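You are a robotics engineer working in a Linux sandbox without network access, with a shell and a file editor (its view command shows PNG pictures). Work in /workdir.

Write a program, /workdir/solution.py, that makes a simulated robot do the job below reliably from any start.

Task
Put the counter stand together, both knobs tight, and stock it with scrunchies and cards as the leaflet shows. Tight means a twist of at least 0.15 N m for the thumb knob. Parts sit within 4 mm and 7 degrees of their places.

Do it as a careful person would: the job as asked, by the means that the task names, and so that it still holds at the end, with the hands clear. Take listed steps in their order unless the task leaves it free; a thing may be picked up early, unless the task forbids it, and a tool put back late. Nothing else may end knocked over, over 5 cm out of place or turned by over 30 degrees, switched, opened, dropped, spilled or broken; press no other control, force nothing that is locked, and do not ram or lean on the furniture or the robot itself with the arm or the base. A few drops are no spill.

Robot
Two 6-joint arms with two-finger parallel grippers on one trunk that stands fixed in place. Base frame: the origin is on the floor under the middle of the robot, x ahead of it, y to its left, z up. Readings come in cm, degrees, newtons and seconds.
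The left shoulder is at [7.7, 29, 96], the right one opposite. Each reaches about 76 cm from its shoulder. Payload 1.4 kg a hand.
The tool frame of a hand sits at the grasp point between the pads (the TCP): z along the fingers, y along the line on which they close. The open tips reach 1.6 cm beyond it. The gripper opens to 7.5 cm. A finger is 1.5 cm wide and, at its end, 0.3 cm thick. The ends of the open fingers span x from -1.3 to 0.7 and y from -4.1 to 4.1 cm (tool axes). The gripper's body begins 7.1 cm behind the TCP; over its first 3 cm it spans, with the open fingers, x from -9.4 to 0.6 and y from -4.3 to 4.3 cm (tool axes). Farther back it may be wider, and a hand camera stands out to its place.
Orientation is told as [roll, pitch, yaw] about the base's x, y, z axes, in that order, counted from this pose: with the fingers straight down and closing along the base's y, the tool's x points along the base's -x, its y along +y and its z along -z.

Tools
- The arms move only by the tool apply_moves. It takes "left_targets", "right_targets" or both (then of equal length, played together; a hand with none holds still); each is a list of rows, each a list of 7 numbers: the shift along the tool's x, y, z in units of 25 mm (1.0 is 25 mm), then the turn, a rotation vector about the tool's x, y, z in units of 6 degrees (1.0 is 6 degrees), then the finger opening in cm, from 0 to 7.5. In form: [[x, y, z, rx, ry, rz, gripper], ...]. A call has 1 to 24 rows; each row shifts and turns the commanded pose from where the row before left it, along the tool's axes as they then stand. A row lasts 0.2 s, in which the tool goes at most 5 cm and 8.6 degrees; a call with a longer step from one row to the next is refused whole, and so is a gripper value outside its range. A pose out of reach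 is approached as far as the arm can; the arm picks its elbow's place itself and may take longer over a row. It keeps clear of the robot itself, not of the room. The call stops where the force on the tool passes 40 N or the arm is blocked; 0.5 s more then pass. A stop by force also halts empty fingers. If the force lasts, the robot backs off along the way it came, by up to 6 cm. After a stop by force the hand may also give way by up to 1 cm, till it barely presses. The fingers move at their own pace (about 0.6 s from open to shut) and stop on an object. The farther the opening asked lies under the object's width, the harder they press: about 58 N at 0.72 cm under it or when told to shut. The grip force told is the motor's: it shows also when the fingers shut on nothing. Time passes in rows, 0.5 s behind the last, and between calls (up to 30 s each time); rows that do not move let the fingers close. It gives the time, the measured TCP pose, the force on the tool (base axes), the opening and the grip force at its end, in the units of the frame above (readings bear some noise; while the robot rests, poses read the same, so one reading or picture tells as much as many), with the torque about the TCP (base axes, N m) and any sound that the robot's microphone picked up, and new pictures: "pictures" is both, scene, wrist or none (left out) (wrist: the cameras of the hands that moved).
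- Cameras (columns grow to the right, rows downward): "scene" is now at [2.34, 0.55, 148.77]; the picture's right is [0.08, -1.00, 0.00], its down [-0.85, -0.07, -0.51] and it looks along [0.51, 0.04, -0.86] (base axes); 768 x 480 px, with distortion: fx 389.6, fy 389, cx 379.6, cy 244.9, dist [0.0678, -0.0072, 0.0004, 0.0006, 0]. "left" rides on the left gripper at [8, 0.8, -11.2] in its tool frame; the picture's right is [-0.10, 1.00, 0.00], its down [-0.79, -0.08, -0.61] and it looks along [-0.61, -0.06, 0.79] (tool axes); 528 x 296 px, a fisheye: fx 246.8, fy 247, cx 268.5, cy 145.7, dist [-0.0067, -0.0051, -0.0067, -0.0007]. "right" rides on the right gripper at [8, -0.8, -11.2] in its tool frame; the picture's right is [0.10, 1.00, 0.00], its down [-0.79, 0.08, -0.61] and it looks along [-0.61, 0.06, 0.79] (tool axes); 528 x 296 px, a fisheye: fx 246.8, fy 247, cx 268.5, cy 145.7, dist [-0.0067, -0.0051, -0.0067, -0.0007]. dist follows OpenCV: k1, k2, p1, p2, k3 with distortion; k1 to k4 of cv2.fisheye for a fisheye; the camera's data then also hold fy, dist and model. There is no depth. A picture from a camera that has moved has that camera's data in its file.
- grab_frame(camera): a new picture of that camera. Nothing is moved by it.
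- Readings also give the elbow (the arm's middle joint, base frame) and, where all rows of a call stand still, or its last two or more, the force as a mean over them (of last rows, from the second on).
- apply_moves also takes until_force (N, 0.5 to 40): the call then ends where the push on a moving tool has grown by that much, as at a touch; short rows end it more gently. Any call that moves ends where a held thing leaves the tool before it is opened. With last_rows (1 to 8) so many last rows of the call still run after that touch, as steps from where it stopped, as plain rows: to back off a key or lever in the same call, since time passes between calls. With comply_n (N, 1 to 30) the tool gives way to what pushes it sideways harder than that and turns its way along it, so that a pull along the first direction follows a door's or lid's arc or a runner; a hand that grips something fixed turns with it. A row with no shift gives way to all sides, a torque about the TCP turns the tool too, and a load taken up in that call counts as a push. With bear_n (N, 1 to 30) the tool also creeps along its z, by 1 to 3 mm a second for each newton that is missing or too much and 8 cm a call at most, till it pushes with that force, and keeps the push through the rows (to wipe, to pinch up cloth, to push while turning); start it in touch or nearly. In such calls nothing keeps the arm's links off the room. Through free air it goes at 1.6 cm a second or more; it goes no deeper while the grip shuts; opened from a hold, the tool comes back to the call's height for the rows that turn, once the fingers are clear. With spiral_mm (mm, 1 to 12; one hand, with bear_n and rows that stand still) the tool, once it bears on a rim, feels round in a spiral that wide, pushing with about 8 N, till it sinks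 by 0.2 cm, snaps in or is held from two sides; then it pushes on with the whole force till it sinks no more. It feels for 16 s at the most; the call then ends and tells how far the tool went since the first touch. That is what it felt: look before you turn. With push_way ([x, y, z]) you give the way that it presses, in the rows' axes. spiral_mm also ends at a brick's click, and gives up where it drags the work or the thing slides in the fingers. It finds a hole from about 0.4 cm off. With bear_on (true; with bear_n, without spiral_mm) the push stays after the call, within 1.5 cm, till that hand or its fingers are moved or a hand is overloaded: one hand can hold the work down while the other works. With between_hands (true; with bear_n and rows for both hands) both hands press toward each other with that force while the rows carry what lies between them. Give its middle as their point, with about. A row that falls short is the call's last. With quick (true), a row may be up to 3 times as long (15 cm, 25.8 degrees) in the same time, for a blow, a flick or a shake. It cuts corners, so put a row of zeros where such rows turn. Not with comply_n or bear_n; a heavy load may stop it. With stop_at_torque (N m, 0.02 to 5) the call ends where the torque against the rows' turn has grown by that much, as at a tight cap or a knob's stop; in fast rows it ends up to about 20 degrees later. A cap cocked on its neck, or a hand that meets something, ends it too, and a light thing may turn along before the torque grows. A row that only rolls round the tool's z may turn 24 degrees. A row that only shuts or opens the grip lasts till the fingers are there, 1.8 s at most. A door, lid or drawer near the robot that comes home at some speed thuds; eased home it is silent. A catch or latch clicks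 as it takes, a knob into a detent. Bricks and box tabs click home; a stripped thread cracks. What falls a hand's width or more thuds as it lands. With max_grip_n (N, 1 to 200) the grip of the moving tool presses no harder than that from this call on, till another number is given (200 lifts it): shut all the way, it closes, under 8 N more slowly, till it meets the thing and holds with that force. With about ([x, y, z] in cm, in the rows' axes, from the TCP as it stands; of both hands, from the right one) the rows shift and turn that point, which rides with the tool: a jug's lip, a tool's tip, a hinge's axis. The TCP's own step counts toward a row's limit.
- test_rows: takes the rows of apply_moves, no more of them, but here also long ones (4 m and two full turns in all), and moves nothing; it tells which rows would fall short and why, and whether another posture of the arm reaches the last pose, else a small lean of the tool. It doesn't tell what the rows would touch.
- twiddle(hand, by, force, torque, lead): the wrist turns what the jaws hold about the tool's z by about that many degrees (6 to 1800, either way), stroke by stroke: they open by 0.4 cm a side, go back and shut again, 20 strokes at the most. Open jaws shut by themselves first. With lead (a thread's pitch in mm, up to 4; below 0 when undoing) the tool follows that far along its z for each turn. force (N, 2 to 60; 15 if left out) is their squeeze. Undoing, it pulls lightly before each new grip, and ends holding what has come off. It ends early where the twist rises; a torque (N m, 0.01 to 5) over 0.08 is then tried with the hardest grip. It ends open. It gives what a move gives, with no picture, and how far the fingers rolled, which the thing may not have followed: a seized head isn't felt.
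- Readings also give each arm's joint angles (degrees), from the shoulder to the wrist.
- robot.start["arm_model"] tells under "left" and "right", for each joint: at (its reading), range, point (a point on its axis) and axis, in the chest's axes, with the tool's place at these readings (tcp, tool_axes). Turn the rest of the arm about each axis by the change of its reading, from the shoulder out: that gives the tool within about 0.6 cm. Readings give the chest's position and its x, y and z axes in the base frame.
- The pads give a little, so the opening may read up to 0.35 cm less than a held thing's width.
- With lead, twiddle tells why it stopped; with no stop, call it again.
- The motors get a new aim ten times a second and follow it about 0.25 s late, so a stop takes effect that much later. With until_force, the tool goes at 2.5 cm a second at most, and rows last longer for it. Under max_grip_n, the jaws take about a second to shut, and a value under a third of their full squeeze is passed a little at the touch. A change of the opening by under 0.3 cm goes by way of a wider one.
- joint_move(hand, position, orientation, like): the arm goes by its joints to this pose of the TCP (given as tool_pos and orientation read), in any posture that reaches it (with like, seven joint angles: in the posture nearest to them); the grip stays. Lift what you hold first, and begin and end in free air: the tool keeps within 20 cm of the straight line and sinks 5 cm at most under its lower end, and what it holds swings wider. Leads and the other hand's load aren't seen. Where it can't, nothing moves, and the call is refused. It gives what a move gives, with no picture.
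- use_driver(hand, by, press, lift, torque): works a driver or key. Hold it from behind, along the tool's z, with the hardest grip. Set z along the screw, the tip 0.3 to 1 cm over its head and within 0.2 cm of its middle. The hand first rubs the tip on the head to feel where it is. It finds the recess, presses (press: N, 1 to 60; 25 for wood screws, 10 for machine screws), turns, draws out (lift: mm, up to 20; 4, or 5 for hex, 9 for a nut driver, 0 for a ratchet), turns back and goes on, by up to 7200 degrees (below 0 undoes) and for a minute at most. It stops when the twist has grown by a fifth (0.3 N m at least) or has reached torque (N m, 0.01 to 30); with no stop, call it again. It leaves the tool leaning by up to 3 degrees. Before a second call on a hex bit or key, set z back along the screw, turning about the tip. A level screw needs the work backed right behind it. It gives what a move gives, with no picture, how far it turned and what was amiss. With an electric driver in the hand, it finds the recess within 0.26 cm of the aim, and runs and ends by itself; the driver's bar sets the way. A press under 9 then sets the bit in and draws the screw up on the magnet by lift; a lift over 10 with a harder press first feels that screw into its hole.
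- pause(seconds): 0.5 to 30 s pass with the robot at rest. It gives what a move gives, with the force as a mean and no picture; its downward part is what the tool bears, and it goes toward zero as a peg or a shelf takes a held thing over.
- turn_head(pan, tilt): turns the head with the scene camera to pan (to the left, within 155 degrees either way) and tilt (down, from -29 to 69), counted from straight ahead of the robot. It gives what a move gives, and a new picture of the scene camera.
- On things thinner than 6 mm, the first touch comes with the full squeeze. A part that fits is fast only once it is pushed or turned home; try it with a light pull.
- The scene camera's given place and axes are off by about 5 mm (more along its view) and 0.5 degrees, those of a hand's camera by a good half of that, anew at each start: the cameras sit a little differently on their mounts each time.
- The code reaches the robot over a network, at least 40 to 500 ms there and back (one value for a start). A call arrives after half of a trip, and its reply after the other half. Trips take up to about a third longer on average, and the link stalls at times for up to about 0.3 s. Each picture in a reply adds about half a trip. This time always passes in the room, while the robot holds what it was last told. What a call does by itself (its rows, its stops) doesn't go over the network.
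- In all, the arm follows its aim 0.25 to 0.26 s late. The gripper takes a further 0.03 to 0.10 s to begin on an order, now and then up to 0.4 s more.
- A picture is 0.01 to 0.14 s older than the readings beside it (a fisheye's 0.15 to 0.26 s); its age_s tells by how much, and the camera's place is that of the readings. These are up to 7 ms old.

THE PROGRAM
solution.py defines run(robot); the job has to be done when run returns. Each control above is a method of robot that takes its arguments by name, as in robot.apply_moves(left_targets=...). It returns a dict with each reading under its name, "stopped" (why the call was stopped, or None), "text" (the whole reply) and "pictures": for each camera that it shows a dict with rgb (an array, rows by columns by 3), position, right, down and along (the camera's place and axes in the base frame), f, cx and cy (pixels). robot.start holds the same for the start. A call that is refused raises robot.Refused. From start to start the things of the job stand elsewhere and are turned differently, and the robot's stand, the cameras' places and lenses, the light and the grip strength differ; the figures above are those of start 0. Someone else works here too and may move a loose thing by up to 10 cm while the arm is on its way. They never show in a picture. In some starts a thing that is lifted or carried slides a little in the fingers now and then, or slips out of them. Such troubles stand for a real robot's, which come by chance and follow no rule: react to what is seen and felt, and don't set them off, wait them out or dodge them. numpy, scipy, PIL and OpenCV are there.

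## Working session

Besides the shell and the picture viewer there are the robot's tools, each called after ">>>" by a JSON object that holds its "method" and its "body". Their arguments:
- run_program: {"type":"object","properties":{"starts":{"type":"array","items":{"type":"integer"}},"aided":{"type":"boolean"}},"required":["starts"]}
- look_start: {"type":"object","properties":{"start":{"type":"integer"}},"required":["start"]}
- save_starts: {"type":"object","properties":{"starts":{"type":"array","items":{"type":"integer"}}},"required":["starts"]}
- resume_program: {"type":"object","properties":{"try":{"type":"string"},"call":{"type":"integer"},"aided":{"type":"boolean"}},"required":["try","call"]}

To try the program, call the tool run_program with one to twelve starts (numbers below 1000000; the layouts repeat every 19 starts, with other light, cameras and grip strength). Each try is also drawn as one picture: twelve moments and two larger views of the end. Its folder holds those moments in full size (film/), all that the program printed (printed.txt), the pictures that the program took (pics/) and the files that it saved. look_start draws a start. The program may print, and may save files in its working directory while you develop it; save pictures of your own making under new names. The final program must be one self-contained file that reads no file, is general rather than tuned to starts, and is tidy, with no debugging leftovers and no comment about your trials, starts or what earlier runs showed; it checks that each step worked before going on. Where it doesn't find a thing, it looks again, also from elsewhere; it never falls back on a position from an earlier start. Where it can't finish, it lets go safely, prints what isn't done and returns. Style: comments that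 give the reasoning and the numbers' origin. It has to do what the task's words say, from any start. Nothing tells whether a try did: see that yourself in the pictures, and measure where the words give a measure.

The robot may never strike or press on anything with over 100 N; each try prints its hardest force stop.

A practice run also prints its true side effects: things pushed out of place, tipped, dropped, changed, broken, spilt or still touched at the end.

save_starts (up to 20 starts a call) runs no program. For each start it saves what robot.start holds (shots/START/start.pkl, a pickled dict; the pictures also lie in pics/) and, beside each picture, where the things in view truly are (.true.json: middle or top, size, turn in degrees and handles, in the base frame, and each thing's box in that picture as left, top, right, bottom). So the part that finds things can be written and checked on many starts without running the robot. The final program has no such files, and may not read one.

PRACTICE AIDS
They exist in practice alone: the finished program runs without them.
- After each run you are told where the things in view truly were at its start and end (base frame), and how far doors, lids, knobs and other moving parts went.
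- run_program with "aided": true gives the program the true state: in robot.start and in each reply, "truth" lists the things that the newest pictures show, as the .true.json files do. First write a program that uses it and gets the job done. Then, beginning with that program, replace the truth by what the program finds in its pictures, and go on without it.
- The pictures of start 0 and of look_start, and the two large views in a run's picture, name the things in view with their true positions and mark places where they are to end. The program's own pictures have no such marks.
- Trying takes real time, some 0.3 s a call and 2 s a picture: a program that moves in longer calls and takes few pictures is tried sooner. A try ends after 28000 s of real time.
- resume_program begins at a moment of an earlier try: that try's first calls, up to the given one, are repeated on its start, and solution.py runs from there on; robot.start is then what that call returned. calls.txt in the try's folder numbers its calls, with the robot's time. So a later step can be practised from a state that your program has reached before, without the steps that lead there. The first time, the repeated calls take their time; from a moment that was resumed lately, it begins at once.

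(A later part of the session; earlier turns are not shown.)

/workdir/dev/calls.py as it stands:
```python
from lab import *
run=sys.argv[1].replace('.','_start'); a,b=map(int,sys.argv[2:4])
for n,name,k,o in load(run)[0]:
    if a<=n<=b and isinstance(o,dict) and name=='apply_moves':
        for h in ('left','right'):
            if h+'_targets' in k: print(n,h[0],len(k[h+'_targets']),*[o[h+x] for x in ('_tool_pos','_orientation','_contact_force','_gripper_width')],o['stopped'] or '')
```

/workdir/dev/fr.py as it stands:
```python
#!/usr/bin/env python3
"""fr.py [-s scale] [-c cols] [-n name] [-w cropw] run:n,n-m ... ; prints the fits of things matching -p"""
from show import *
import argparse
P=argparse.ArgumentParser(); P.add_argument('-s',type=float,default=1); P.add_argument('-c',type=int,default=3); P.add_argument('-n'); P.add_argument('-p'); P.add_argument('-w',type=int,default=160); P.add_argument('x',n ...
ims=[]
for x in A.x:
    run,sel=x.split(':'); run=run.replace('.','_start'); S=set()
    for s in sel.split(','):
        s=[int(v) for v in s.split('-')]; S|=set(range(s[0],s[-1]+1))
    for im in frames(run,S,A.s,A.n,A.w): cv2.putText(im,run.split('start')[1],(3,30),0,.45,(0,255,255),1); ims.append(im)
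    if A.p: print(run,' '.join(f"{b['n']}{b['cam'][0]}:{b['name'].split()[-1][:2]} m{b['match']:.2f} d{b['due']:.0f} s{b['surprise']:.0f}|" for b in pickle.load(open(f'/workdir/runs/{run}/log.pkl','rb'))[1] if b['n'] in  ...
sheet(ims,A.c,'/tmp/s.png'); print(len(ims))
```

>>> {"method": "run_program", "body": {"starts": [66,67,68,69,70,71,72,73,74,75,76,77], "aided": true}}

```text
start 66: the program ran to its end; ended at 1638 s after 991 calls; force stops 0; side effects: none; picture: runs/046_start66/film.png
truly, at the start (base frame, cm): stand plinth middle [63.6, 3.1, 75.3], turned -86.0 degrees; stand upright middle [35.6, 24.4, 74.8], turned 93.0 degrees; scrunchie post middle [60.1, 28.0, 78.4], turned -127.0 degrees; stand upright middle [40.4, 21.6, 74.8], turned 97.0 degrees; scrunchie post middle [49.5, 18.3, 78.4], turned -97.0 degrees; hook rail middle [45.5, -5.0, 75.3], turned -69.0 degrees; header card middle [63.7, -28.5, 77.6], turned -90.0 degrees; hang card middle [55.0, -32.7, 78.8], turned -90.0 degrees; hang card middle [48.4, -24.3, 78.8], turned -90.0 degrees; hang card middle [48.4, -32.7, 78.8], turned -90.0 degrees; hang card middle [55.0, -24.3, 78.8], turned -90.0 degrees; stand scrunchie middle [71.4, 43.7, 74.7], turned -120.0 degrees; stand scrunchie middle [40.5, 38.4, 74.7], turned -174.0 degrees; stand scrunchie middle [65.1, 33.7, 74.7], turned -88.0 degrees; stand scrunchie middle [45.7, 52.1, 74.7], turned -106.0 degrees; stand scrunchie middle [61.6, 49.3, 74.7], turned -63.0 degrees
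truly, at the end (base frame, cm): stand plinth middle [39.5, 2.9, 75.3], turned -85.0 degrees; stand upright middle [41.3, 14.6, 83.4], turned 2.0 degrees; scrunchie post middle [39.2, -14.8, 79.2], turned -160.0 degrees; stand upright middle [43.2, -8.3, 83.4], turned 2.0 degrees; scrunchie post middle [36.2, 20.3, 79.2], turned -94.0 degrees; hook rail middle [39.6, 2.9, 90.9], turned -86.0 degrees; header card middle [42.0, 3.0, 94.2], turned -86.0 degrees; hang card middle [37.6, 10.6, 87.9], turned -85.0 degrees; hang card middle [38.0, 5.4, 87.9], turned -84.0 degrees; hang card middle [38.3, 0.2, 87.9], turned -81.0 degrees; hang card middle [38.8, -5.0, 87.9], turned -85.0 degrees; stand scrunchie middle [36.2, 20.4, 77.3], turned -144.0 degrees; stand scrunchie middle [36.4, 20.3, 78.7], turned 130.0 degrees; stand scrunchie middle [39.2, -14.6, 80.1], turned -129.0 degrees; stand scrunchie middle [39.5, -14.9, 77.3], turned -171.0 degrees; stand scrunchie middle [39.4, -14.8, 78.7], turned -109.0 degrees
Setback: the white scrunchie is not where it was.
The left pink knob is tight at 0.30 N m.
The right pink knob is tight at 0.30 N m.
The stand is built and stocked.

start 67: the program ran to its end; ended at 1732 s after 1021 calls; force stops 1, the hardest at 40 N; side effects: none; picture: runs/046_start67/film.png
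truly, at the start (base frame, cm): stand plinth middle [56.3, 2.6, 75.3], turned 85.0 degrees; stand upright middle [31.3, 11.4, 74.8], turned 80.0 degrees; scrunchie post middle [44.1, 21.9, 78.4], turned -100.0 degrees; stand upright middle [39.5, 19.4, 74.8], turned 93.0 degrees; scrunchie post middle [44.1, 14.1, 78.4], turned -119.0 degrees; hook rail middle [41.5, -4.9, 75.3], turned -88.0 degrees; header card middle [53.3, -30.7, 77.6], turned -96.0 degrees; hang card middle [44.3, -34.0, 78.8], turned -96.0 degrees; hang card middle [38.5, -25.0, 78.8], turned -96.0 degrees; hang card middle [37.7, -33.3, 78.8], turned -96.0 degrees; hang card middle [45.1, -25.7, 78.8], turned -96.0 degrees; stand scrunchie middle [67.5, 51.6, 74.7], turned -139.0 degrees; stand scrunchie middle [38.9, 36.6, 74.7], turned 44.0 degrees; stand scrunchie middle [31.2, 51.7, 74.7], turned -85.0 degrees; stand scrunchie middle [54.3, 53.3, 74.7], turned -89.0 degrees; stand scrunchie middle [69.6, 34.1, 74.7], turned -76.0 degrees
truly, at the end (base frame, cm): stand plinth middle [40.7, 2.1, 75.3], turned -84.0 degrees; stand upright middle [42.3, 13.8, 83.4], turned -177.0 degrees; scrunchie post middle [40.7, -15.6, 79.2], turned 121.0 degrees; stand upright middle [44.7, -9.1, 83.4], turned -176.0 degrees; scrunchie post middle [37.1, 19.4, 79.2], turned 121.0 degrees; hook rail middle [40.8, 2.0, 90.9], turned -84.0 degrees; header card middle [43.6, 2.2, 94.2], turned -83.0 degrees; hang card middle [38.5, 9.7, 87.9], turned -83.0 degrees; hang card middle [39.3, 4.5, 87.9], turned -84.0 degrees; hang card middle [39.8, -0.7, 87.9], turned -83.0 degrees; hang card middle [40.3, -5.8, 87.9], turned -83.0 degrees; stand scrunchie middle [37.3, 19.3, 77.3], turned -179.0 degrees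; stand scrunchie middle [37.2, 19.3, 78.7], turned 5.0 degrees; stand scrunchie middle [37.3, 19.2, 80.1], turned -156.0 degrees; stand scrunchie middle [40.9, -15.6, 77.3], turned -131.0 degrees; stand scrunchie middle [40.8, -15.5, 78.7], turned -100.0 degrees
Setback: the right arm does not reach.
Setback: the right arm does not reach.
The left pink knob is tight at 0.31 N m.
The right pink knob is tight at 0.29 N m.
The stand is built and stocked.

start 68: the program ran to its end; ended at 1753 s after 925 calls; force stops 0; side effects: none; picture: runs/046_start68/film.png
truly, at the start (base frame, cm): stand plinth middle [58.8, -0.4, 75.3], turned -92.0 degrees; stand upright middle [31.7, 17.4, 74.8], turned 87.0 degrees; scrunchie post middle [45.8, 17.8, 78.4], turned -91.0 degrees; stand upright middle [38.5, 16.1, 74.8], turned 106.0 degrees; scrunchie post middle [47.7, 3.7, 78.4], turned -94.0 degrees; hook rail middle [40.6, -9.7, 75.3], turned -90.0 degrees; header card middle [57.7, -32.9, 77.6], turned -87.0 degrees; hang card middle [49.4, -37.6, 78.8], turned -87.0 degrees; hang card middle [42.3, -29.6, 78.8], turned -87.0 degrees; hang card middle [42.8, -38.0, 78.8], turned -87.0 degrees; hang card middle [48.9, -29.2, 78.8], turned -87.0 degrees; stand scrunchie middle [39.9, 30.2, 74.7], turned 70.0 degrees; stand scrunchie middle [64.8, 26.3, 74.7], turned 3.0 degrees; stand scrunchie middle [71.3, 41.8, 74.7], turned 74.0 degrees; stand scrunchie middle [36.9, 45.4, 74.7], turned -39.0 degrees; stand scrunchie middle [54.4, 48.5, 74.7], turned -121.0 degrees
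truly, at the end (base frame, cm): stand plinth middle [40.5, 2.9, 75.3], turned -90.0 degrees; stand upright middle [43.2, 14.4, 83.4], turned -2.0 degrees; scrunchie post middle [38.6, 20.5, 79.2], turned -91.0 degrees; stand upright middle [43.4, -8.6, 83.4], turned -3.0 degrees; scrunchie post middle [38.9, -14.7, 79.2], turned -115.0 degrees; hook rail middle [40.7, 3.0, 90.9], turned -90.0 degrees; header card middle [43.5, 3.0, 94.2], turned -90.0 degrees; hang card middle [39.1, 10.8, 87.9], turned -89.0 degrees; hang card middle [39.3, 5.6, 87.9], turned -89.0 degrees; hang card middle [39.3, 0.5, 87.9], turned -90.0 degrees; hang card middle [39.3, -4.8, 87.9], turned -90.0 degrees; stand scrunchie middle [38.9, 20.3, 77.3], turned 26.0 degrees; stand scrunchie middle [38.7, 20.5, 78.7], turned -13.0 degrees; stand scrunchie middle [38.8, -14.4, 80.1], turned 15.0 degrees; stand scrunchie middle [39.1, -14.8, 77.3], turned -101.0 degrees; stand scrunchie middle [39.1, -14.7, 78.7], turned -168.0 degrees
The left pink knob is tight at 0.27 N m.
The right pink knob is tight at 0.27 N m.
The stand is built and stocked.

start 69: the program ran to its end; ended at 1547 s after 858 calls; force stops 0; side effects: none; picture: runs/046_start69/film.png
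truly, at the start (base frame, cm): stand plinth middle [56.7, 12.6, 75.3], turned -92.0 degrees; stand upright middle [29.4, 26.4, 74.8], turned 79.0 degrees; scrunchie post middle [47.1, 28.8, 78.4], turned -72.0 degrees; stand upright middle [37.8, 28.9, 74.8], turned 78.0 degrees; scrunchie post middle [40.2, 17.1, 78.4], turned -83.0 degrees; hook rail middle [33.6, -0.4, 75.3], turned -113.0 degrees; header card middle [65.9, -24.8, 77.6], turned -60.0 degrees; hang card middle [60.5, -32.7, 78.8], turned -60.0 degrees; hang card middle [50.6, -28.8, 78.8], turned -60.0 degrees; hang card middle [54.8, -36.0, 78.8], turned -60.0 degrees; hang card middle [56.3, -25.5, 78.8], turned -60.0 degrees; stand scrunchie middle [60.4, 62.6, 74.7], turned 63.0 degrees; stand scrunchie middle [56.2, 39.2, 74.7], turned -3.0 degrees; stand scrunchie middle [67.3, 50.6, 74.7], turned 103.0 degrees; stand scrunchie middle [42.9, 58.4, 74.7], turned 6.0 degrees; stand scrunchie middle [55.9, 52.0, 74.7], turned -137.0 degrees
truly, at the end (base frame, cm): stand plinth middle [41.4, 3.1, 75.3], turned -91.0 degrees; stand upright middle [44.4, 14.5, 83.4], turned -3.0 degrees; scrunchie post middle [39.4, -14.6, 79.2], turned -106.0 degrees; stand upright middle [44.0, -8.5, 83.4], turned -4.0 degrees; scrunchie post middle [39.9, 20.7, 79.2], turned -89.0 degrees; hook rail middle [41.6, 3.1, 90.9], turned -91.0 degrees; header card middle [44.5, 3.0, 94.2], turned -91.0 degrees; hang card middle [60.7, -33.1, 78.8], turned -61.0 degrees; hang card middle [39.9, 5.8, 87.9], turned -35.0 degrees; hang card middle [54.9, -36.3, 78.8], turned -61.0 degrees; hang card middle [56.7, -26.0, 78.8], turned -61.0 degrees; stand scrunchie middle [40.0, 20.6, 77.3], turned 16.0 degrees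; stand scrunchie middle [40.2, 20.5, 78.7], turned -35.0 degrees; stand scrunchie middle [39.5, -14.4, 80.1], turned 56.0 degrees; stand scrunchie middle [39.5, -14.3, 77.3], turned -67.0 degrees; stand scrunchie middle [39.7, -14.6, 78.7], turned 146.0 degrees
Setback: the white upright is not where it was.
Setback: the yellow scrunchie is not where it was.
The left pink knob is tight at 0.28 N m.
The right pink knob is tight at 0.28 N m.
Setback: the orange card is not on its hook.
Setback: no way to move the orange card.
Setback: no way to move the orange card.
Setback: no way to move the orange card.
Setback: no way to move the orange card.
Not done: orange card, green card, red card, blue card.

start 70: the program ran to its end; ended at 1525 s after 927 calls; force stops 0; side effects: none; picture: runs/046_start70/film.png
truly, at the start (base frame, cm): stand plinth middle [56.9, 2.8, 75.3], turned -92.0 degrees; stand upright middle [30.5, 21.2, 74.8], turned 100.0 degrees; scrunchie post middle [45.6, 24.4, 78.4], turned -59.0 degrees; stand upright middle [39.0, 22.3, 74.8], turned 95.0 degrees; scrunchie post middle [47.5, 15.3, 78.4], turned -110.0 degrees; hook rail middle [31.6, -4.8, 75.3], turned -71.0 degrees; header card middle [52.7, -30.1, 77.6], turned -95.0 degrees; hang card middle [43.7, -33.6, 78.8], turned -95.0 degrees; hang card middle [37.8, -24.7, 78.8], turned -95.0 degrees; hang card middle [37.1, -33.0, 78.8], turned -95.0 degrees; hang card middle [44.4, -25.2, 78.8], turned -95.0 degrees; stand scrunchie middle [50.4, 39.3, 74.7], turned -82.0 degrees; stand scrunchie middle [40.9, 40.1, 74.7], turned -173.0 degrees; stand scrunchie middle [67.8, 29.8, 74.7], turned 26.0 degrees; stand scrunchie middle [39.7, 52.0, 74.7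], turned -35.0 degrees; stand scrunchie middle [51.1, 48.6, 74.7], turned -78.0 degrees
truly, at the end (base frame, cm): stand plinth middle [39.6, 3.8, 75.3], turned -90.0 degrees; stand upright middle [42.4, 15.3, 83.4], turned -3.0 degrees; scrunchie post middle [37.8, 21.4, 79.2], turned -80.0 degrees; stand upright middle [42.3, -7.7, 83.4], turned -3.0 degrees; scrunchie post middle [37.7, -13.8, 79.2], turned -135.0 degrees; hook rail middle [39.7, 3.8, 90.9], turned -90.0 degrees; header card middle [42.6, 3.8, 94.2], turned -90.0 degrees; hang card middle [38.1, 11.6, 87.9], turned -90.0 degrees; hang card middle [38.1, 6.5, 87.9], turned -90.0 degrees; hang card middle [38.2, 1.2, 87.9], turned -90.0 degrees; hang card middle [38.0, -4.0, 87.9], turned -90.0 degrees; stand scrunchie middle [37.9, 21.5, 77.3], turned -126.0 degrees; stand scrunchie middle [37.9, 21.2, 78.7], turned 144.0 degrees; stand scrunchie middle [37.7, -13.9, 80.1], turned -1.0 degrees; stand scrunchie middle [37.8, -13.9, 77.3], turned -140.0 degrees; stand scrunchie middle [37.8, -13.9, 78.7], turned -137.0 degrees
Setback: the pink scrunchie is not where it was.
The left pink knob is tight at 0.28 N m.
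The right pink knob is tight at 0.38 N m.
The stand is built and stocked.

start 71: the program ran to its end; ended at 1643 s after 936 calls; force stops 0; side effects: none; picture: runs/046_start71/film.png
truly, at the start (base frame, cm): stand plinth middle [58.1, 4.4, 75.3], turned -98.0 degrees; stand upright middle [30.5, 19.5, 74.8], turned 83.0 degrees; scrunchie post middle [42.4, 20.8, 78.4], turned -96.0 degrees; stand upright middle [38.2, 19.1, 74.8], turned 95.0 degrees; scrunchie post middle [45.0, 14.5, 78.4], turned -66.0 degrees; hook rail middle [36.1, -5.2, 75.3], turned 105.0 degrees; header card middle [62.3, -28.5, 77.6], turned -88.0 degrees; hang card middle [53.8, -33.0, 78.8], turned -88.0 degrees; hang card middle [46.9, -24.8, 78.8], turned -88.0 degrees; hang card middle [47.2, -33.2, 78.8], turned -88.0 degrees; hang card middle [53.5, -24.6, 78.8], turned -88.0 degrees; stand scrunchie middle [47.2, 33.7, 74.7], turned -174.0 degrees; stand scrunchie middle [52.1, 54.5, 74.7], turned -50.0 degrees; stand scrunchie middle [62.6, 49.0, 74.7], turned -114.0 degrees; stand scrunchie middle [35.7, 40.0, 74.7], turned 53.0 degrees; stand scrunchie middle [48.0, 42.9, 74.7], turned -13.0 degrees
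truly, at the end (base frame, cm): stand plinth middle [40.5, 2.8, 75.3], turned -94.0 degrees; stand upright middle [44.1, 14.1, 83.4], turned -6.0 degrees; scrunchie post middle [39.8, 20.5, 79.2], turned -95.0 degrees; stand upright middle [42.5, -8.9, 83.4], turned -7.0 degrees; scrunchie post middle [37.5, -14.7, 79.2], turned -75.0 degrees; hook rail middle [40.6, 2.9, 90.9], turned -94.0 degrees; header card middle [43.3, 2.7, 94.2], turned -94.0 degrees; hang card middle [39.8, 10.8, 87.9], turned -94.0 degrees; hang card middle [39.4, 5.5, 87.9], turned -100.0 degrees; hang card middle [39.1, 0.4, 87.9], turned -94.0 degrees; hang card middle [38.8, -4.8, 87.9], turned -94.0 degrees; stand scrunchie middle [40.1, 20.5, 77.3], turned 120.0 degrees; stand scrunchie middle [40.0, 20.5, 78.7], turned -91.0 degrees; stand scrunchie middle [37.4, -14.4, 80.1], turned -163.0 degrees; stand scrunchie middle [37.4, -14.6, 77.3], turned 4.0 degrees; stand scrunchie middle [37.7, -14.7, 78.7], turned -63.0 degrees
Setback: the white rail slipped out.
Setback: the purple scrunchie is not where it was.
The left pink knob is tight at 0.29 N m.
The right pink knob is tight at 0.27 N m.
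The stand is built and stocked.

start 72: the program ran to its end; ended at 1525 s after 968 calls; force stops 0; side effects: none; picture: runs/046_start72/film.png
truly, at the start (base frame, cm): stand plinth middle [63.8, 13.0, 75.3], turned -88.0 degrees; stand upright middle [36.2, 21.4, 74.8], turned 98.0 degrees; scrunchie post middle [54.3, 25.7, 78.4], turned -59.0 degrees; stand upright middle [44.7, 23.3, 74.8], turned 89.0 degrees; scrunchie post middle [53.0, 9.4, 78.4], turned -87.0 degrees; hook rail middle [42.1, -2.5, 75.3], turned -88.0 degrees; header card middle [68.4, -31.7, 77.6], turned -114.0 degrees; hang card middle [58.8, -31.9, 78.8], turned -114.0 degrees; hang card middle [56.2, -21.5, 78.8], turned -114.0 degrees; hang card middle [52.7, -29.2, 78.8], turned -114.0 degrees; hang card middle [62.2, -24.3, 78.8], turned -114.0 degrees; stand scrunchie middle [55.3, 43.5, 74.7], turned -65.0 degrees; stand scrunchie middle [37.7, 35.6, 74.7], turned -25.0 degrees; stand scrunchie middle [67.9, 43.6, 74.7], turned 6.0 degrees; stand scrunchie middle [47.8, 52.9, 74.7], turned -53.0 degrees; stand scrunchie middle [74.6, 59.0, 74.7], turned 5.0 degrees
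truly, at the end (base frame, cm): stand plinth middle [39.8, 2.3, 75.3], turned -89.0 degrees; stand upright middle [42.5, 13.9, 83.4], turned -2.0 degrees; scrunchie post middle [37.8, 19.9, 79.2], turned -81.0 degrees; stand upright middle [42.8, -9.1, 83.4], turned -2.0 degrees; scrunchie post middle [38.3, -15.3, 79.2], turned -80.0 degrees; hook rail middle [40.0, 2.3, 90.9], turned -89.0 degrees; header card middle [42.9, 2.3, 94.2], turned -89.0 degrees; hang card middle [38.4, 10.1, 87.9], turned -89.0 degrees; hang card middle [38.6, 4.9, 87.9], turned -89.0 degrees; hang card middle [38.5, -0.3, 87.9], turned -88.0 degrees; hang card middle [38.6, -5.5, 87.9], turned -89.0 degrees; stand scrunchie middle [37.8, 19.9, 77.3], turned -109.0 degrees; stand scrunchie middle [38.0, 19.8, 78.7], turned -83.0 degrees; stand scrunchie middle [37.9, 19.8, 80.1], turned -22.0 degrees; stand scrunchie middle [38.2, -15.0, 77.3], turned -112.0 degrees; stand scrunchie middle [38.4, -15.4, 78.7], turned -62.0 degrees
The left pink knob is tight at 0.30 N m.
The right pink knob is tight at 0.28 N m.
The stand is built and stocked.

start 73: the program ran to its end; ended at 1971 s after 993 calls; force stops 0; side effects: none; picture: runs/046_start73/film.png
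truly, at the start (base frame, cm): stand plinth middle [64.5, -5.6, 75.3], turned -92.0 degrees; stand upright middle [33.5, 4.1, 74.8], turned 97.0 degrees; scrunchie post middle [54.3, 7.3, 78.4], turned -97.0 degrees; stand upright middle [44.6, 9.4, 74.8], turned 97.0 degrees; scrunchie post middle [49.6, -3.2, 78.4], turned -61.0 degrees; hook rail middle [41.9, -19.6, 75.3], turned -87.0 degrees; header card middle [69.6, -43.2, 77.6], turned -105.0 degrees; hang card middle [60.2, -45.1, 78.8], turned -105.0 degrees; hang card middle [56.0, -35.3, 78.8], turned -105.0 degrees; hang card middle [53.8, -43.4, 78.8], turned -105.0 degrees; hang card middle [62.3, -37.0, 78.8], turned -105.0 degrees; stand scrunchie middle [58.6, 30.4, 74.7], turned 115.0 degrees; stand scrunchie middle [45.9, 28.5, 74.7], turned 168.0 degrees; stand scrunchie middle [73.4, 25.6, 74.7], turned -55.0 degrees; stand scrunchie middle [68.9, 41.0, 74.7], turned -155.0 degrees; stand scrunchie middle [44.0, 40.6, 74.7], turned 54.0 degrees
truly, at the end (base frame, cm): stand plinth middle [40.3, 1.2, 75.3], turned -93.0 degrees; stand upright middle [43.7, 12.5, 83.4], turned -5.0 degrees; scrunchie post middle [39.4, 18.8, 79.2], turned -89.0 degrees; stand upright middle [42.6, -10.4, 83.4], turned -5.0 degrees; scrunchie post middle [37.8, -16.3, 79.2], turned -80.0 degrees; hook rail middle [40.5, 1.2, 90.9], turned -93.0 degrees; header card middle [43.1, 1.0, 94.2], turned -93.0 degrees; hang card middle [39.5, 9.2, 87.9], turned -93.0 degrees; hang card middle [39.1, 3.9, 87.9], turned -93.0 degrees; hang card middle [39.0, -1.3, 87.9], turned -93.0 degrees; hang card middle [38.9, -6.4, 87.9], turned -92.0 degrees; stand scrunchie middle [39.5, 18.8, 77.3], turned 83.0 degrees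; stand scrunchie middle [39.5, 18.8, 78.7], turned 136.0 degrees; stand scrunchie middle [38.1, -16.3, 80.1], turned -81.0 degrees; stand scrunchie middle [37.7, -16.2, 77.3], turned 131.0 degrees; stand scrunchie middle [38.1, -16.2, 78.7], turned 4.0 degrees
Setback: the white upright slipped out.
The left pink knob is tight at 0.28 N m.
The right pink knob is tight at 0.37 N m.
The stand is built and stocked.

start 74: the program ran to its end; ended at 2312 s after 1206 calls; force stops 0; side effects: none; picture: runs/046_start74/film.png
truly, at the start (base frame, cm): stand plinth middle [59.2, 15.3, 75.3], turned -86.0 degrees; stand upright middle [31.1, 34.5, 74.8], turned 70.0 degrees; scrunchie post middle [47.8, 34.9, 78.4], turned -62.0 degrees; stand upright middle [39.5, 25.7, 74.8], turned 85.0 degrees; scrunchie post middle [45.1, 20.1, 78.4], turned -55.0 degrees; hook rail middle [35.7, 2.4, 75.3], turned -140.0 degrees; header card middle [64.2, -19.5, 77.6], turned -92.0 degrees; hang card middle [55.4, -23.4, 78.8], turned -92.0 degrees; hang card middle [49.1, -14.8, 78.8], turned -92.0 degrees; hang card middle [48.8, -23.2, 78.8], turned -92.0 degrees; hang card middle [55.7, -15.0, 78.8], turned -92.0 degrees; stand scrunchie middle [46.6, 61.8, 74.7], turned 77.0 degrees; stand scrunchie middle [34.0, 50.3, 74.7], turned 167.0 degrees; stand scrunchie middle [56.6, 42.4, 74.7], turned 101.0 degrees; stand scrunchie middle [55.7, 57.6, 74.7], turned -167.0 degrees; stand scrunchie middle [71.0, 45.8, 74.7], turned 91.0 degrees
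truly, at the end (base frame, cm): stand plinth middle [38.1, 3.3, 75.3], turned -90.0 degrees; stand upright middle [41.0, -8.1, 83.4], turned -3.0 degrees; scrunchie post middle [36.4, -14.2, 79.2], turned -90.0 degrees; stand upright middle [40.8, 14.9, 83.4], turned -2.0 degrees; scrunchie post middle [36.3, 20.9, 79.2], turned -61.0 degrees; hook rail middle [38.2, 3.3, 90.9], turned -90.0 degrees; header card middle [41.0, 3.3, 94.2], turned -90.0 degrees; hang card middle [36.7, 11.1, 87.9], turned -90.0 degrees; hang card middle [36.7, 5.9, 87.9], turned -89.0 degrees; hang card middle [36.7, 0.7, 87.9], turned -90.0 degrees; hang card middle [37.0, -4.5, 87.9], turned -89.0 degrees; stand scrunchie middle [36.1, 21.0, 77.3], turned 14.0 degrees; stand scrunchie middle [36.5, 20.7, 78.7], turned 100.0 degrees; stand scrunchie middle [36.6, -14.3, 80.1], turned 57.0 degrees; stand scrunchie middle [36.4, -14.1, 77.3], turned 142.0 degrees; stand scrunchie middle [36.6, -14.3, 78.7], turned 41.0 degrees
Setback: the right white upright does not go in.
Setback: the right white upright does not go in.
Setback: the white rail slipped out.
The left pink knob is tight at 0.31 N m.
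The right pink knob is tight at 0.33 N m.
The stand is built and stocked.

start 75: the program ran to its end; ended at 1674 s after 992 calls; force stops 0; side effects: none; picture: runs/046_start75/film.png
truly, at the start (base frame, cm): stand plinth middle [59.7, -0.5, 75.3], turned -89.0 degrees; stand upright middle [29.0, 10.9, 74.8], turned 78.0 degrees; scrunchie post middle [48.2, 4.2, 78.4], turned -86.0 degrees; stand upright middle [37.4, 14.8, 74.8], turned 80.0 degrees; scrunchie post middle [48.3, 8.4, 78.4], turned -86.0 degrees; hook rail middle [38.3, -10.0, 75.3], turned -90.0 degrees; header card middle [56.6, -35.6, 77.6], turned -88.0 degrees; hang card middle [48.1, -40.2, 78.8], turned -88.0 degrees; hang card middle [41.2, -32.1, 78.8], turned -88.0 degrees; hang card middle [41.5, -40.5, 78.8], turned -88.0 degrees; hang card middle [47.8, -31.8, 78.8], turned -88.0 degrees; stand scrunchie middle [37.2, 42.2, 74.7], turned 72.0 degrees; stand scrunchie middle [75.7, 35.2, 74.7], turned 23.0 degrees; stand scrunchie middle [73.0, 25.0, 74.7], turned 152.0 degrees; stand scrunchie middle [33.7, 29.9, 74.7], turned 168.0 degrees; stand scrunchie middle [63.0, 36.5, 74.7], turned -173.0 degrees
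truly, at the end (base frame, cm): stand plinth middle [40.9, 2.0, 75.3], turned -90.0 degrees; stand upright middle [43.7, 13.5, 83.4], turned -2.0 degrees; scrunchie post middle [39.2, -15.6, 79.2], turned -105.0 degrees; stand upright middle [43.7, -9.5, 83.4], turned -3.0 degrees; scrunchie post middle [39.1, 19.6, 79.2], turned -70.0 degrees; hook rail middle [41.1, 1.9, 90.9], turned -90.0 degrees; header card middle [43.9, 1.9, 94.2], turned -90.0 degrees; hang card middle [39.7, 9.7, 87.9], turned -90.0 degrees; hang card middle [39.7, 4.5, 87.9], turned -90.0 degrees; hang card middle [39.6, -0.7, 87.9], turned -90.0 degrees; hang card middle [39.9, -5.9, 87.9], turned -89.0 degrees; stand scrunchie middle [39.1, 19.3, 77.3], turned 12.0 degrees; stand scrunchie middle [39.2, 19.5, 78.7], turned 4.0 degrees; stand scrunchie middle [39.1, -15.5, 80.1], turned 101.0 degrees; stand scrunchie middle [39.2, -15.9, 77.3], turned 138.0 degrees; stand scrunchie middle [39.1, -15.6, 78.7], turned 156.0 degrees
The left pink knob is tight at 0.26 N m.
The right pink knob is tight at 0.28 N m.
The stand is built and stocked.

start 76: the program ran to its end; ended at 1841 s after 989 calls; force stops 0; side effects: none; picture: runs/046_start76/film.png
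truly, at the start (base frame, cm): stand plinth middle [60.6, -7.7, 75.3], turned 87.0 degrees; stand upright middle [32.7, 9.7, 74.8], turned 90.0 degrees; scrunchie post middle [51.2, 9.9, 78.4], turned -93.0 degrees; stand upright middle [37.0, 8.2, 74.8], turned 96.0 degrees; scrunchie post middle [46.0, 3.3, 78.4], turned -109.0 degrees; hook rail middle [41.1, -15.8, 75.3], turned 90.0 degrees; header card middle [63.6, -38.5, 77.6], turned -90.0 degrees; hang card middle [55.0, -42.7, 78.8], turned -90.0 degrees; hang card middle [48.4, -34.3, 78.8], turned -90.0 degrees; hang card middle [48.4, -42.7, 78.8], turned -90.0 degrees; hang card middle [55.0, -34.3, 78.8], turned -90.0 degrees; stand scrunchie middle [46.4, 35.9, 74.7], turned -6.0 degrees; stand scrunchie middle [37.8, 26.1, 74.7], turned 178.0 degrees; stand scrunchie middle [38.4, 41.0, 74.7], turned -4.0 degrees; stand scrunchie middle [55.5, 38.7, 74.7], turned 59.0 degrees; stand scrunchie middle [50.4, 20.9, 74.7], turned -87.0 degrees
truly, at the end (base frame, cm): stand plinth middle [38.4, -0.9, 75.3], turned -87.0 degrees; stand upright middle [40.5, 10.7, 83.4], turned -180.0 degrees; scrunchie post middle [37.6, -18.6, 79.2], turned 168.0 degrees; stand upright middle [41.8, -12.2, 83.4], turned -179.0 degrees; scrunchie post middle [35.6, 16.6, 79.2], turned 30.0 degrees; hook rail middle [38.5, -0.8, 90.9], turned -87.0 degrees; header card middle [41.3, -0.7, 94.2], turned -87.0 degrees; hang card middle [36.6, 6.9, 87.9], turned -87.0 degrees; hang card middle [36.9, 1.7, 87.9], turned -87.0 degrees; hang card middle [37.1, -3.5, 87.9], turned -87.0 degrees; hang card middle [37.5, -8.7, 87.9], turned -87.0 degrees; stand scrunchie middle [35.8, 16.4, 77.3], turned -50.0 degrees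; stand scrunchie middle [35.5, 16.5, 78.7], turned 147.0 degrees; stand scrunchie middle [37.6, -18.5, 80.1], turned -3.0 degrees; stand scrunchie middle [37.8, -18.6, 77.3], turned -64.0 degrees; stand scrunchie middle [37.9, -18.7, 78.7], turned 15.0 degrees
The left pink knob is tight at 0.27 N m.
The right pink knob is tight at 0.27 N m.
The stand is built and stocked.

start 77: the program ran to its end; ended at 1200 s after 663 calls; force stops 1, the hardest at 40 N; side effects: upright on the floor; peg rail on the floor; picture: runs/046_start77/film.png
truly, at the start (base frame, cm): stand plinth middle [65.7, 3.4, 75.3], turned -88.0 degrees; stand upright middle [36.8, 13.7, 74.8], turned 108.0 degrees; scrunchie post middle [50.6, 20.1, 78.4], turned -70.0 degrees; stand upright middle [43.8, 18.0, 74.8], turned 90.0 degrees; scrunchie post middle [49.4, 10.3, 78.4], turned -94.0 degrees; hook rail middle [43.7, -4.3, 75.3], turned -2.0 degrees; header card middle [63.8, -36.0, 77.6], turned -118.0 degrees; hang card middle [54.2, -35.7, 78.8], turned -118.0 degrees; hang card middle [52.3, -25.2, 78.8], turned -118.0 degrees; hang card middle [48.4, -32.7, 78.8], turned -118.0 degrees; hang card middle [58.1, -28.3, 78.8], turned -118.0 degrees; stand scrunchie middle [50.3, 26.8, 74.7], turned -162.0 degrees; stand scrunchie middle [78.1, 31.4, 74.7], turned -84.0 degrees; stand scrunchie middle [56.9, 43.5, 74.7], turned -158.0 degrees; stand scrunchie middle [62.9, 57.4, 74.7], turned -128.0 degrees; stand scrunchie middle [36.9, 41.4, 74.7], turned -145.0 degrees
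truly, at the end (base frame, cm): stand plinth middle [41.4, 2.7, 75.3], turned -92.0 degrees; scrunchie post middle [40.4, 20.2, 79.2], turned -67.0 degrees; stand upright middle [73.0, -14.3, 74.8], turned 178.0 degrees; scrunchie post middle [38.9, -14.9, 79.2], turned -132.0 degrees; header card middle [63.8, -36.0, 77.6], turned -118.0 degrees; hang card middle [54.2, -35.7, 78.8], turned -118.0 degrees; hang card middle [52.3, -25.2, 78.8], turned -118.0 degrees; hang card middle [48.4, -32.7, 78.8], turned -118.0 degrees; hang card middle [58.1, -28.3, 78.8], turned -118.0 degrees; stand scrunchie middle [40.3, 20.1, 77.3], turned 154.0 degrees; stand scrunchie middle [40.6, 20.1, 78.7], turned -90.0 degrees; stand scrunchie middle [38.9, -14.9, 80.1], turned -174.0 degrees; stand scrunchie middle [39.2, -14.9, 77.3], turned -157.0 degrees; stand scrunchie middle [39.0, -14.9, 78.7], turned -130.0 degrees; stand scrunchie middle [40.3, 20.2, 80.1], turned -26.0 degrees; thumb knob middle [44.6, 13.7, 77.6], turned -28.0 degrees
Setback: the pink knob is not on its stud.
Setback: the pink knob is not on its stud.
Setback: no part found for the left pink knob.
Setback: no part found for the left pink knob.
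Setback: no part found for the left pink knob.
Not done: left pink knob, right pink knob, header, orange card, green card, red card, blue card.
```

```bash
cd /workdir/dev; grep -n "CHECKPOINT rail" ../runs/046_start77/debug.txt; awk '/CHECKPOINT rail/{f=1} f' ../runs/046_start77/debug.txt | grep -v -E "rehearsed|stops so far" | sed -E 's/ +/ /g' | cut -c1-200 | head -70
```

```text
62:[407 695s] CHECKPOINT rail
[407 695s] CHECKPOINT rail
[422 724s] rail [-0.32 0.16 2.82 0.29 1.06 -0.22] [([41.1, 2.7, 93.9], [92.3, 95.4], -92.0)]
[428 740s] pecked 0 [-0.01 0.03 -0.92 0.04 0.03 -0.92]
[430 740s] rail [-0.05 0.14 1.51 0.06 0.34 0.43] [([41.4, 2.7, 92.5], [91.1, 93.9], -92.0)]
[435 747s] rail [-0.12 0.41 -0.06 0.81 0.4 0.3 ] [([41.3, 3.0, 90.9], [89.3, 92.4], -92.0)]
[439 751s] rail [0. 0. 0. 0. 0. 0.] [([41.6, 1.7, 88.5], [84.2, 92.8], -91.0)]
[439 751s] CHECKPOINT left pink knob
[449 771s] stroke left 33 0.0
[451 774s] knob [0.66 0.03 1.94]
[455 783s] knob [-0.84 1.02 1.55]
[461 797s] pecked 0 [ 0.07 0.17 -0.35]
[464 805s] knob [0.27 0.03 0.35]
[466 808s] knob [0.4 0.3 1.13] pulled 1.03 0.6
[470 819s] knob [-0.06 -0.03 1.02] pulled 1.09 0.82
[471 819s] knob [-0.07 0.14 1.13]
[481 841s] pecked 0 [ 0.37 -2.83 0.32]
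[484 849s] knob [-2.46 -2.03 1.3 ]
[486 854s] knob [-1.54 -1.05 0.57] pulled 1.55 0.21
[490 860s] > apply_moves heard: thud, thud, thud, thud
[500 878s] TROUBLE the pink knob is not on its stud
[522 919s] CHECKPOINT left pink knob
[534 941s] touched [-0.16 -0.17 0.08] [-0.5 -1.2 5.8]
[554 981s] touched [-0.12 -0.22 0.15] [-2.7 -0.8 10.2]
[568 1001s] stroke left 32 0.0
[569 1001s] knob [-0.26 0.25 2.04]
[572 1008s] knob [-0.05 0.01 1.32]
[581 1029s] pecked 0 [ 0.03 -0.06 -0.36]
[584 1037s] knob [-0.34 0.2 -0.33]
[586 1041s] knob [0.25 0.15 0.49] pulled 1.21 0.12
[589 1045s] > apply_moves heard: thud
[599 1063s] TROUBLE the pink knob is not on its stud
[621 1108s] CHECKPOINT left pink knob
[621 1108s] TROUBLE no part found for the left pink knob
[640 1150s] CHECKPOINT left pink knob
[640 1150s] TROUBLE no part found for the left pink knob
[660 1193s] CHECKPOINT left pink knob
[660 1193s] TROUBLE no part found for the left pink knob
[660 1193s] CHECKPOINT end
[663 1200s] cpu 103.91
```

View /workdir/runs/046_start77/film.png

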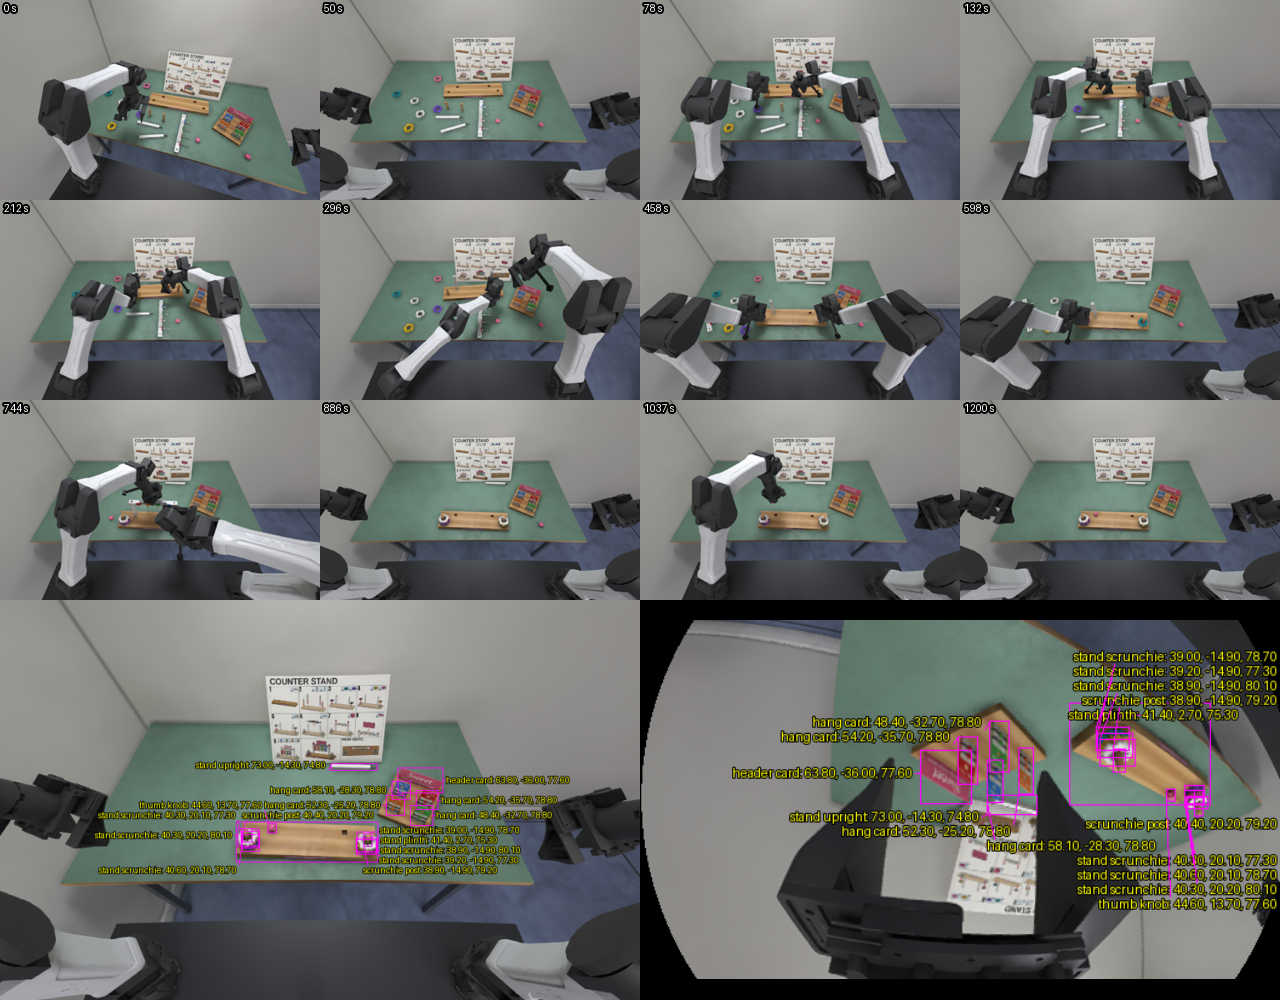

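```bash
cd /workdir/dev; ./D 046.77 100 330 220; echo; grep -n -B3 -A6 -E "stopped|force" ../runs/046_start67/debug.txt | cut -c1-260 | head -50
```

```text
[103] stood 0.19
[104] wiggled 0.24
[105] wiggled 0.34
[106] wiggled 0.4
[109] seen -0.02 [ 0.25 0.23 1.82 0.54 -1.39 0.49]
[120] stood 0.22
[121] wiggled 0.29
[122] wiggled 0.37
[123] wiggled 0.45
[126] seen -0.04 [ 0.07 0.29 1.84 0.63 -0.86 0.44]
[136] stood 0.32
[137] wiggled 2.08
[140] seen 1.83 [-0.05 0.28 -0.03 0.49 1.21 -0.9 ]
[142] CHECKPOINT right white upright
[168] stood 4.98
[169] wiggled 4.9
[172] seen 4.42 [-1.24 1.49 -2.62 7.16 1.99 -0.81]
[174] CHECKPOINT left purple scrunchie
[190] touched [-0.2 0.03 -0.45] [1.6 1.7 4.3]
[207] touched [-0.21 -0.07 0.09] [-1.7 -1.1 7.5]
[223] touched [-0.27 -0.06 -0.1 ] [-2.4 -0.8 4.4]
[227] haul 37 37 [('post', (40, 0)), ('post', (50, 0))]
[245] > apply_moves stopped in row 7 (left hand): the held thing left the tool; the commanded pose is now the measured one
[245] hauled 28 0.77 [40.79 4.77] 7.38
[253] seen [42.65 3.88] 1.83 [([43.4, 3.9, 75.3], [74.0, 76.6], -90.0)] [([41.8, 21.4, 79.2], [74.8, 83.6], -64.0), ([41.5, -13.7, 79.2], [74.8, 83.6], -132.0)]
[253] haul 7 7 [('post', (40, 0)), ('post', (40, 0))]
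[271] hauled 3 1.2 [40.53 2.38] 1.83
[279] seen [40.74 2.99] -0.1 [([41.4, 2.6, 75.3], [74.0, 76.6], -92.0)] [([40.3, 20.3, 79.2], [74.8, 83.6], -67.0), ([38.9, -14.9, 79.2], [74.8, 83.6], -132.0)]
[291] ring [-0.19 -0.01 7.7 0.31 0.74 0.09] 5.84
[292] down [-0.21 -0.13 0.24 -0.24 0.06 0.03] 5.84
[295] left [ 0.01 -0.09 0.07 -0.02 -0.45 -0. ]
[295] CHECKPOINT right teal scrunchie
[311] ring [-0.32 0.02 7.63 0.19 1.32 -0.02] 5.73
[312] down [-0.33 -0.01 0.3 -0.45 0.34 0.21] 5.73
[315] left [ 0.01 0.04 0.08 0.3 0.25 -0. ]
[315] CHECKPOINT left pink scrunchie

24-[230 409s] TROUBLE the right arm does not reach
25-[235 424s] CHECKPOINT left purple scrunchie
26-[235 424s] haul 51 51 [('upright', (40, 90)), ('upright', (70, 180))]
27:[257 464s]   > apply_moves stopped in row 7 (right hand): the force on the tool passed its limit at 40 N (the readings are from after the stop); the commanded pose is now the measured one
28-[258 466s] TROUBLE the right arm does not reach
29-[266 487s] CHECKPOINT left purple scrunchie
30-[266 487s] haul 33 52 [('upright', (40, 90)), ('post', (60, 20))]
31-[283 524s] hauled 30 1.99 [43.  6.] 34.26
32-[291 532s] seen [43.43  6.89] 37.1 [([44.4, 7.3, 75.3], [74.0, 76.6], -52.0)] [([53.8, -7.6, 79.2], [74.8, 83.6], 130.0), ([32.1, 20.0, 79.2], [74.8, 83.6], 128.0)]
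33-[291 532s] haul 24 24 [('post', (40, -40)), ('post', (50, 0))]
```

```bash
cd /workdir/dev; python3 calls.py 046.77 142 174; ./fr.py -s 1 -c 3 046.77:143-172
```

```text
142 l 5 [60.52, 13.92, 88.09] [14.5, -85.6, -8.9] [3.9, -1.4, -2.6] 2.67 
144 l 24 [46.39, 14.89, 80.89] [5.4, 9.1, -93.9] [0.5, -1.0, 2.0] 3.61 
146 l 3 [46.33, 14.86, 79.62] [5.0, 8.9, -93.5] [-3.8, 1.3, 1.1] 3.61 
147 l 7 [46.32, 14.75, 78.51] [5.2, 8.9, -93.1] [-4.5, 2.7, 2.4] 3.61 
149 l 5 [46.36, 14.91, 76.49] [5.1, 8.9, -93.2] [0.8, -1.0, 0.7] 3.61 
150 l 1 [46.31, 14.96, 76.44] [4.9, 8.9, -93.2] [-4.2, 2.0, 0.9] 1.51 
151 l 4 [46.35, 15.08, 79.19] [4.6, 9.0, -93.2] [-0.8, -0.5, -2.2] 1.51 
152 r 21 [26.97, -46.32, 102.03] [-0.4, -23.7, 21.3] [3.0, -0.6, 1.3] 7.47 
153 l 24 [64.89, -9.34, 92.95] [-10.9, -85.9, 18.0] [-3.3, 4.6, 1.9] 1.51 
154 l 3 [64.73, -9.3, 89.78] [-2.5, -85.3, 9.7] [-3.4, 4.4, 0.8] 1.51 
155 l 5 [63.05, -7.61, 88.12] [-113.4, -78.8, 120.7] [6.2, -6.4, -3.1] 1.51 
157 r 14 [52.21, -22.23, 97.7] [-0.2, -29.4, 46.3] [-6.3, -1.1, -2.1] 7.47 
160 l 3 [63.0, -7.27, 88.24] [-113.6, -79.4, 120.9] [4.7, -5.1, -3.1] 1.5 
163 l 7 [63.06, -7.56, 89.02] [-111.8, -78.4, 118.7] [-5.2, 5.1, 1.6] 1.5 
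164 l 7 [63.19, -7.69, 89.12] [-113.3, -77.9, 120.6] [-2.3, 4.5, 2.0] 1.5 
165 l 7 [62.98, -7.55, 88.76] [-111.9, -78.3, 119.0] [-1.2, 1.5, 1.0] 1.5 
166 l 5 [63.25, -7.25, 88.14] [-112.3, -78.0, 119.6] [-5.1, 5.0, 1.9] 1.5 
167 l 8 [62.62, -6.57, 86.21] [-105.6, -82.0, 114.1] [7.7, -6.3, 0.0] 1.5 
168 l 12 [64.08, -8.0, 83.83] [41.5, -75.8, -33.4] [-9.7, 10.4, 2.9] 1.5 
169 l 13 [64.35, -9.08, 84.02] [45.5, -80.6, -38.2] [5.9, -8.7, 9.9] 1.5 
170 l 4 [64.34, -8.91, 84.42] [47.6, -80.8, -40.1] [-6.6, 5.0, 2.2] 1.5 
173 l 1 [64.37, -8.91, 84.43] [46.8, -81.0, -39.2] [-3.1, 1.8, 1.8] 2.69 
174 l 5 [61.45, -9.04, 85.48] [46.0, -81.3, -38.3] [11.7, -12.1, -4.3] 2.69 
8
```

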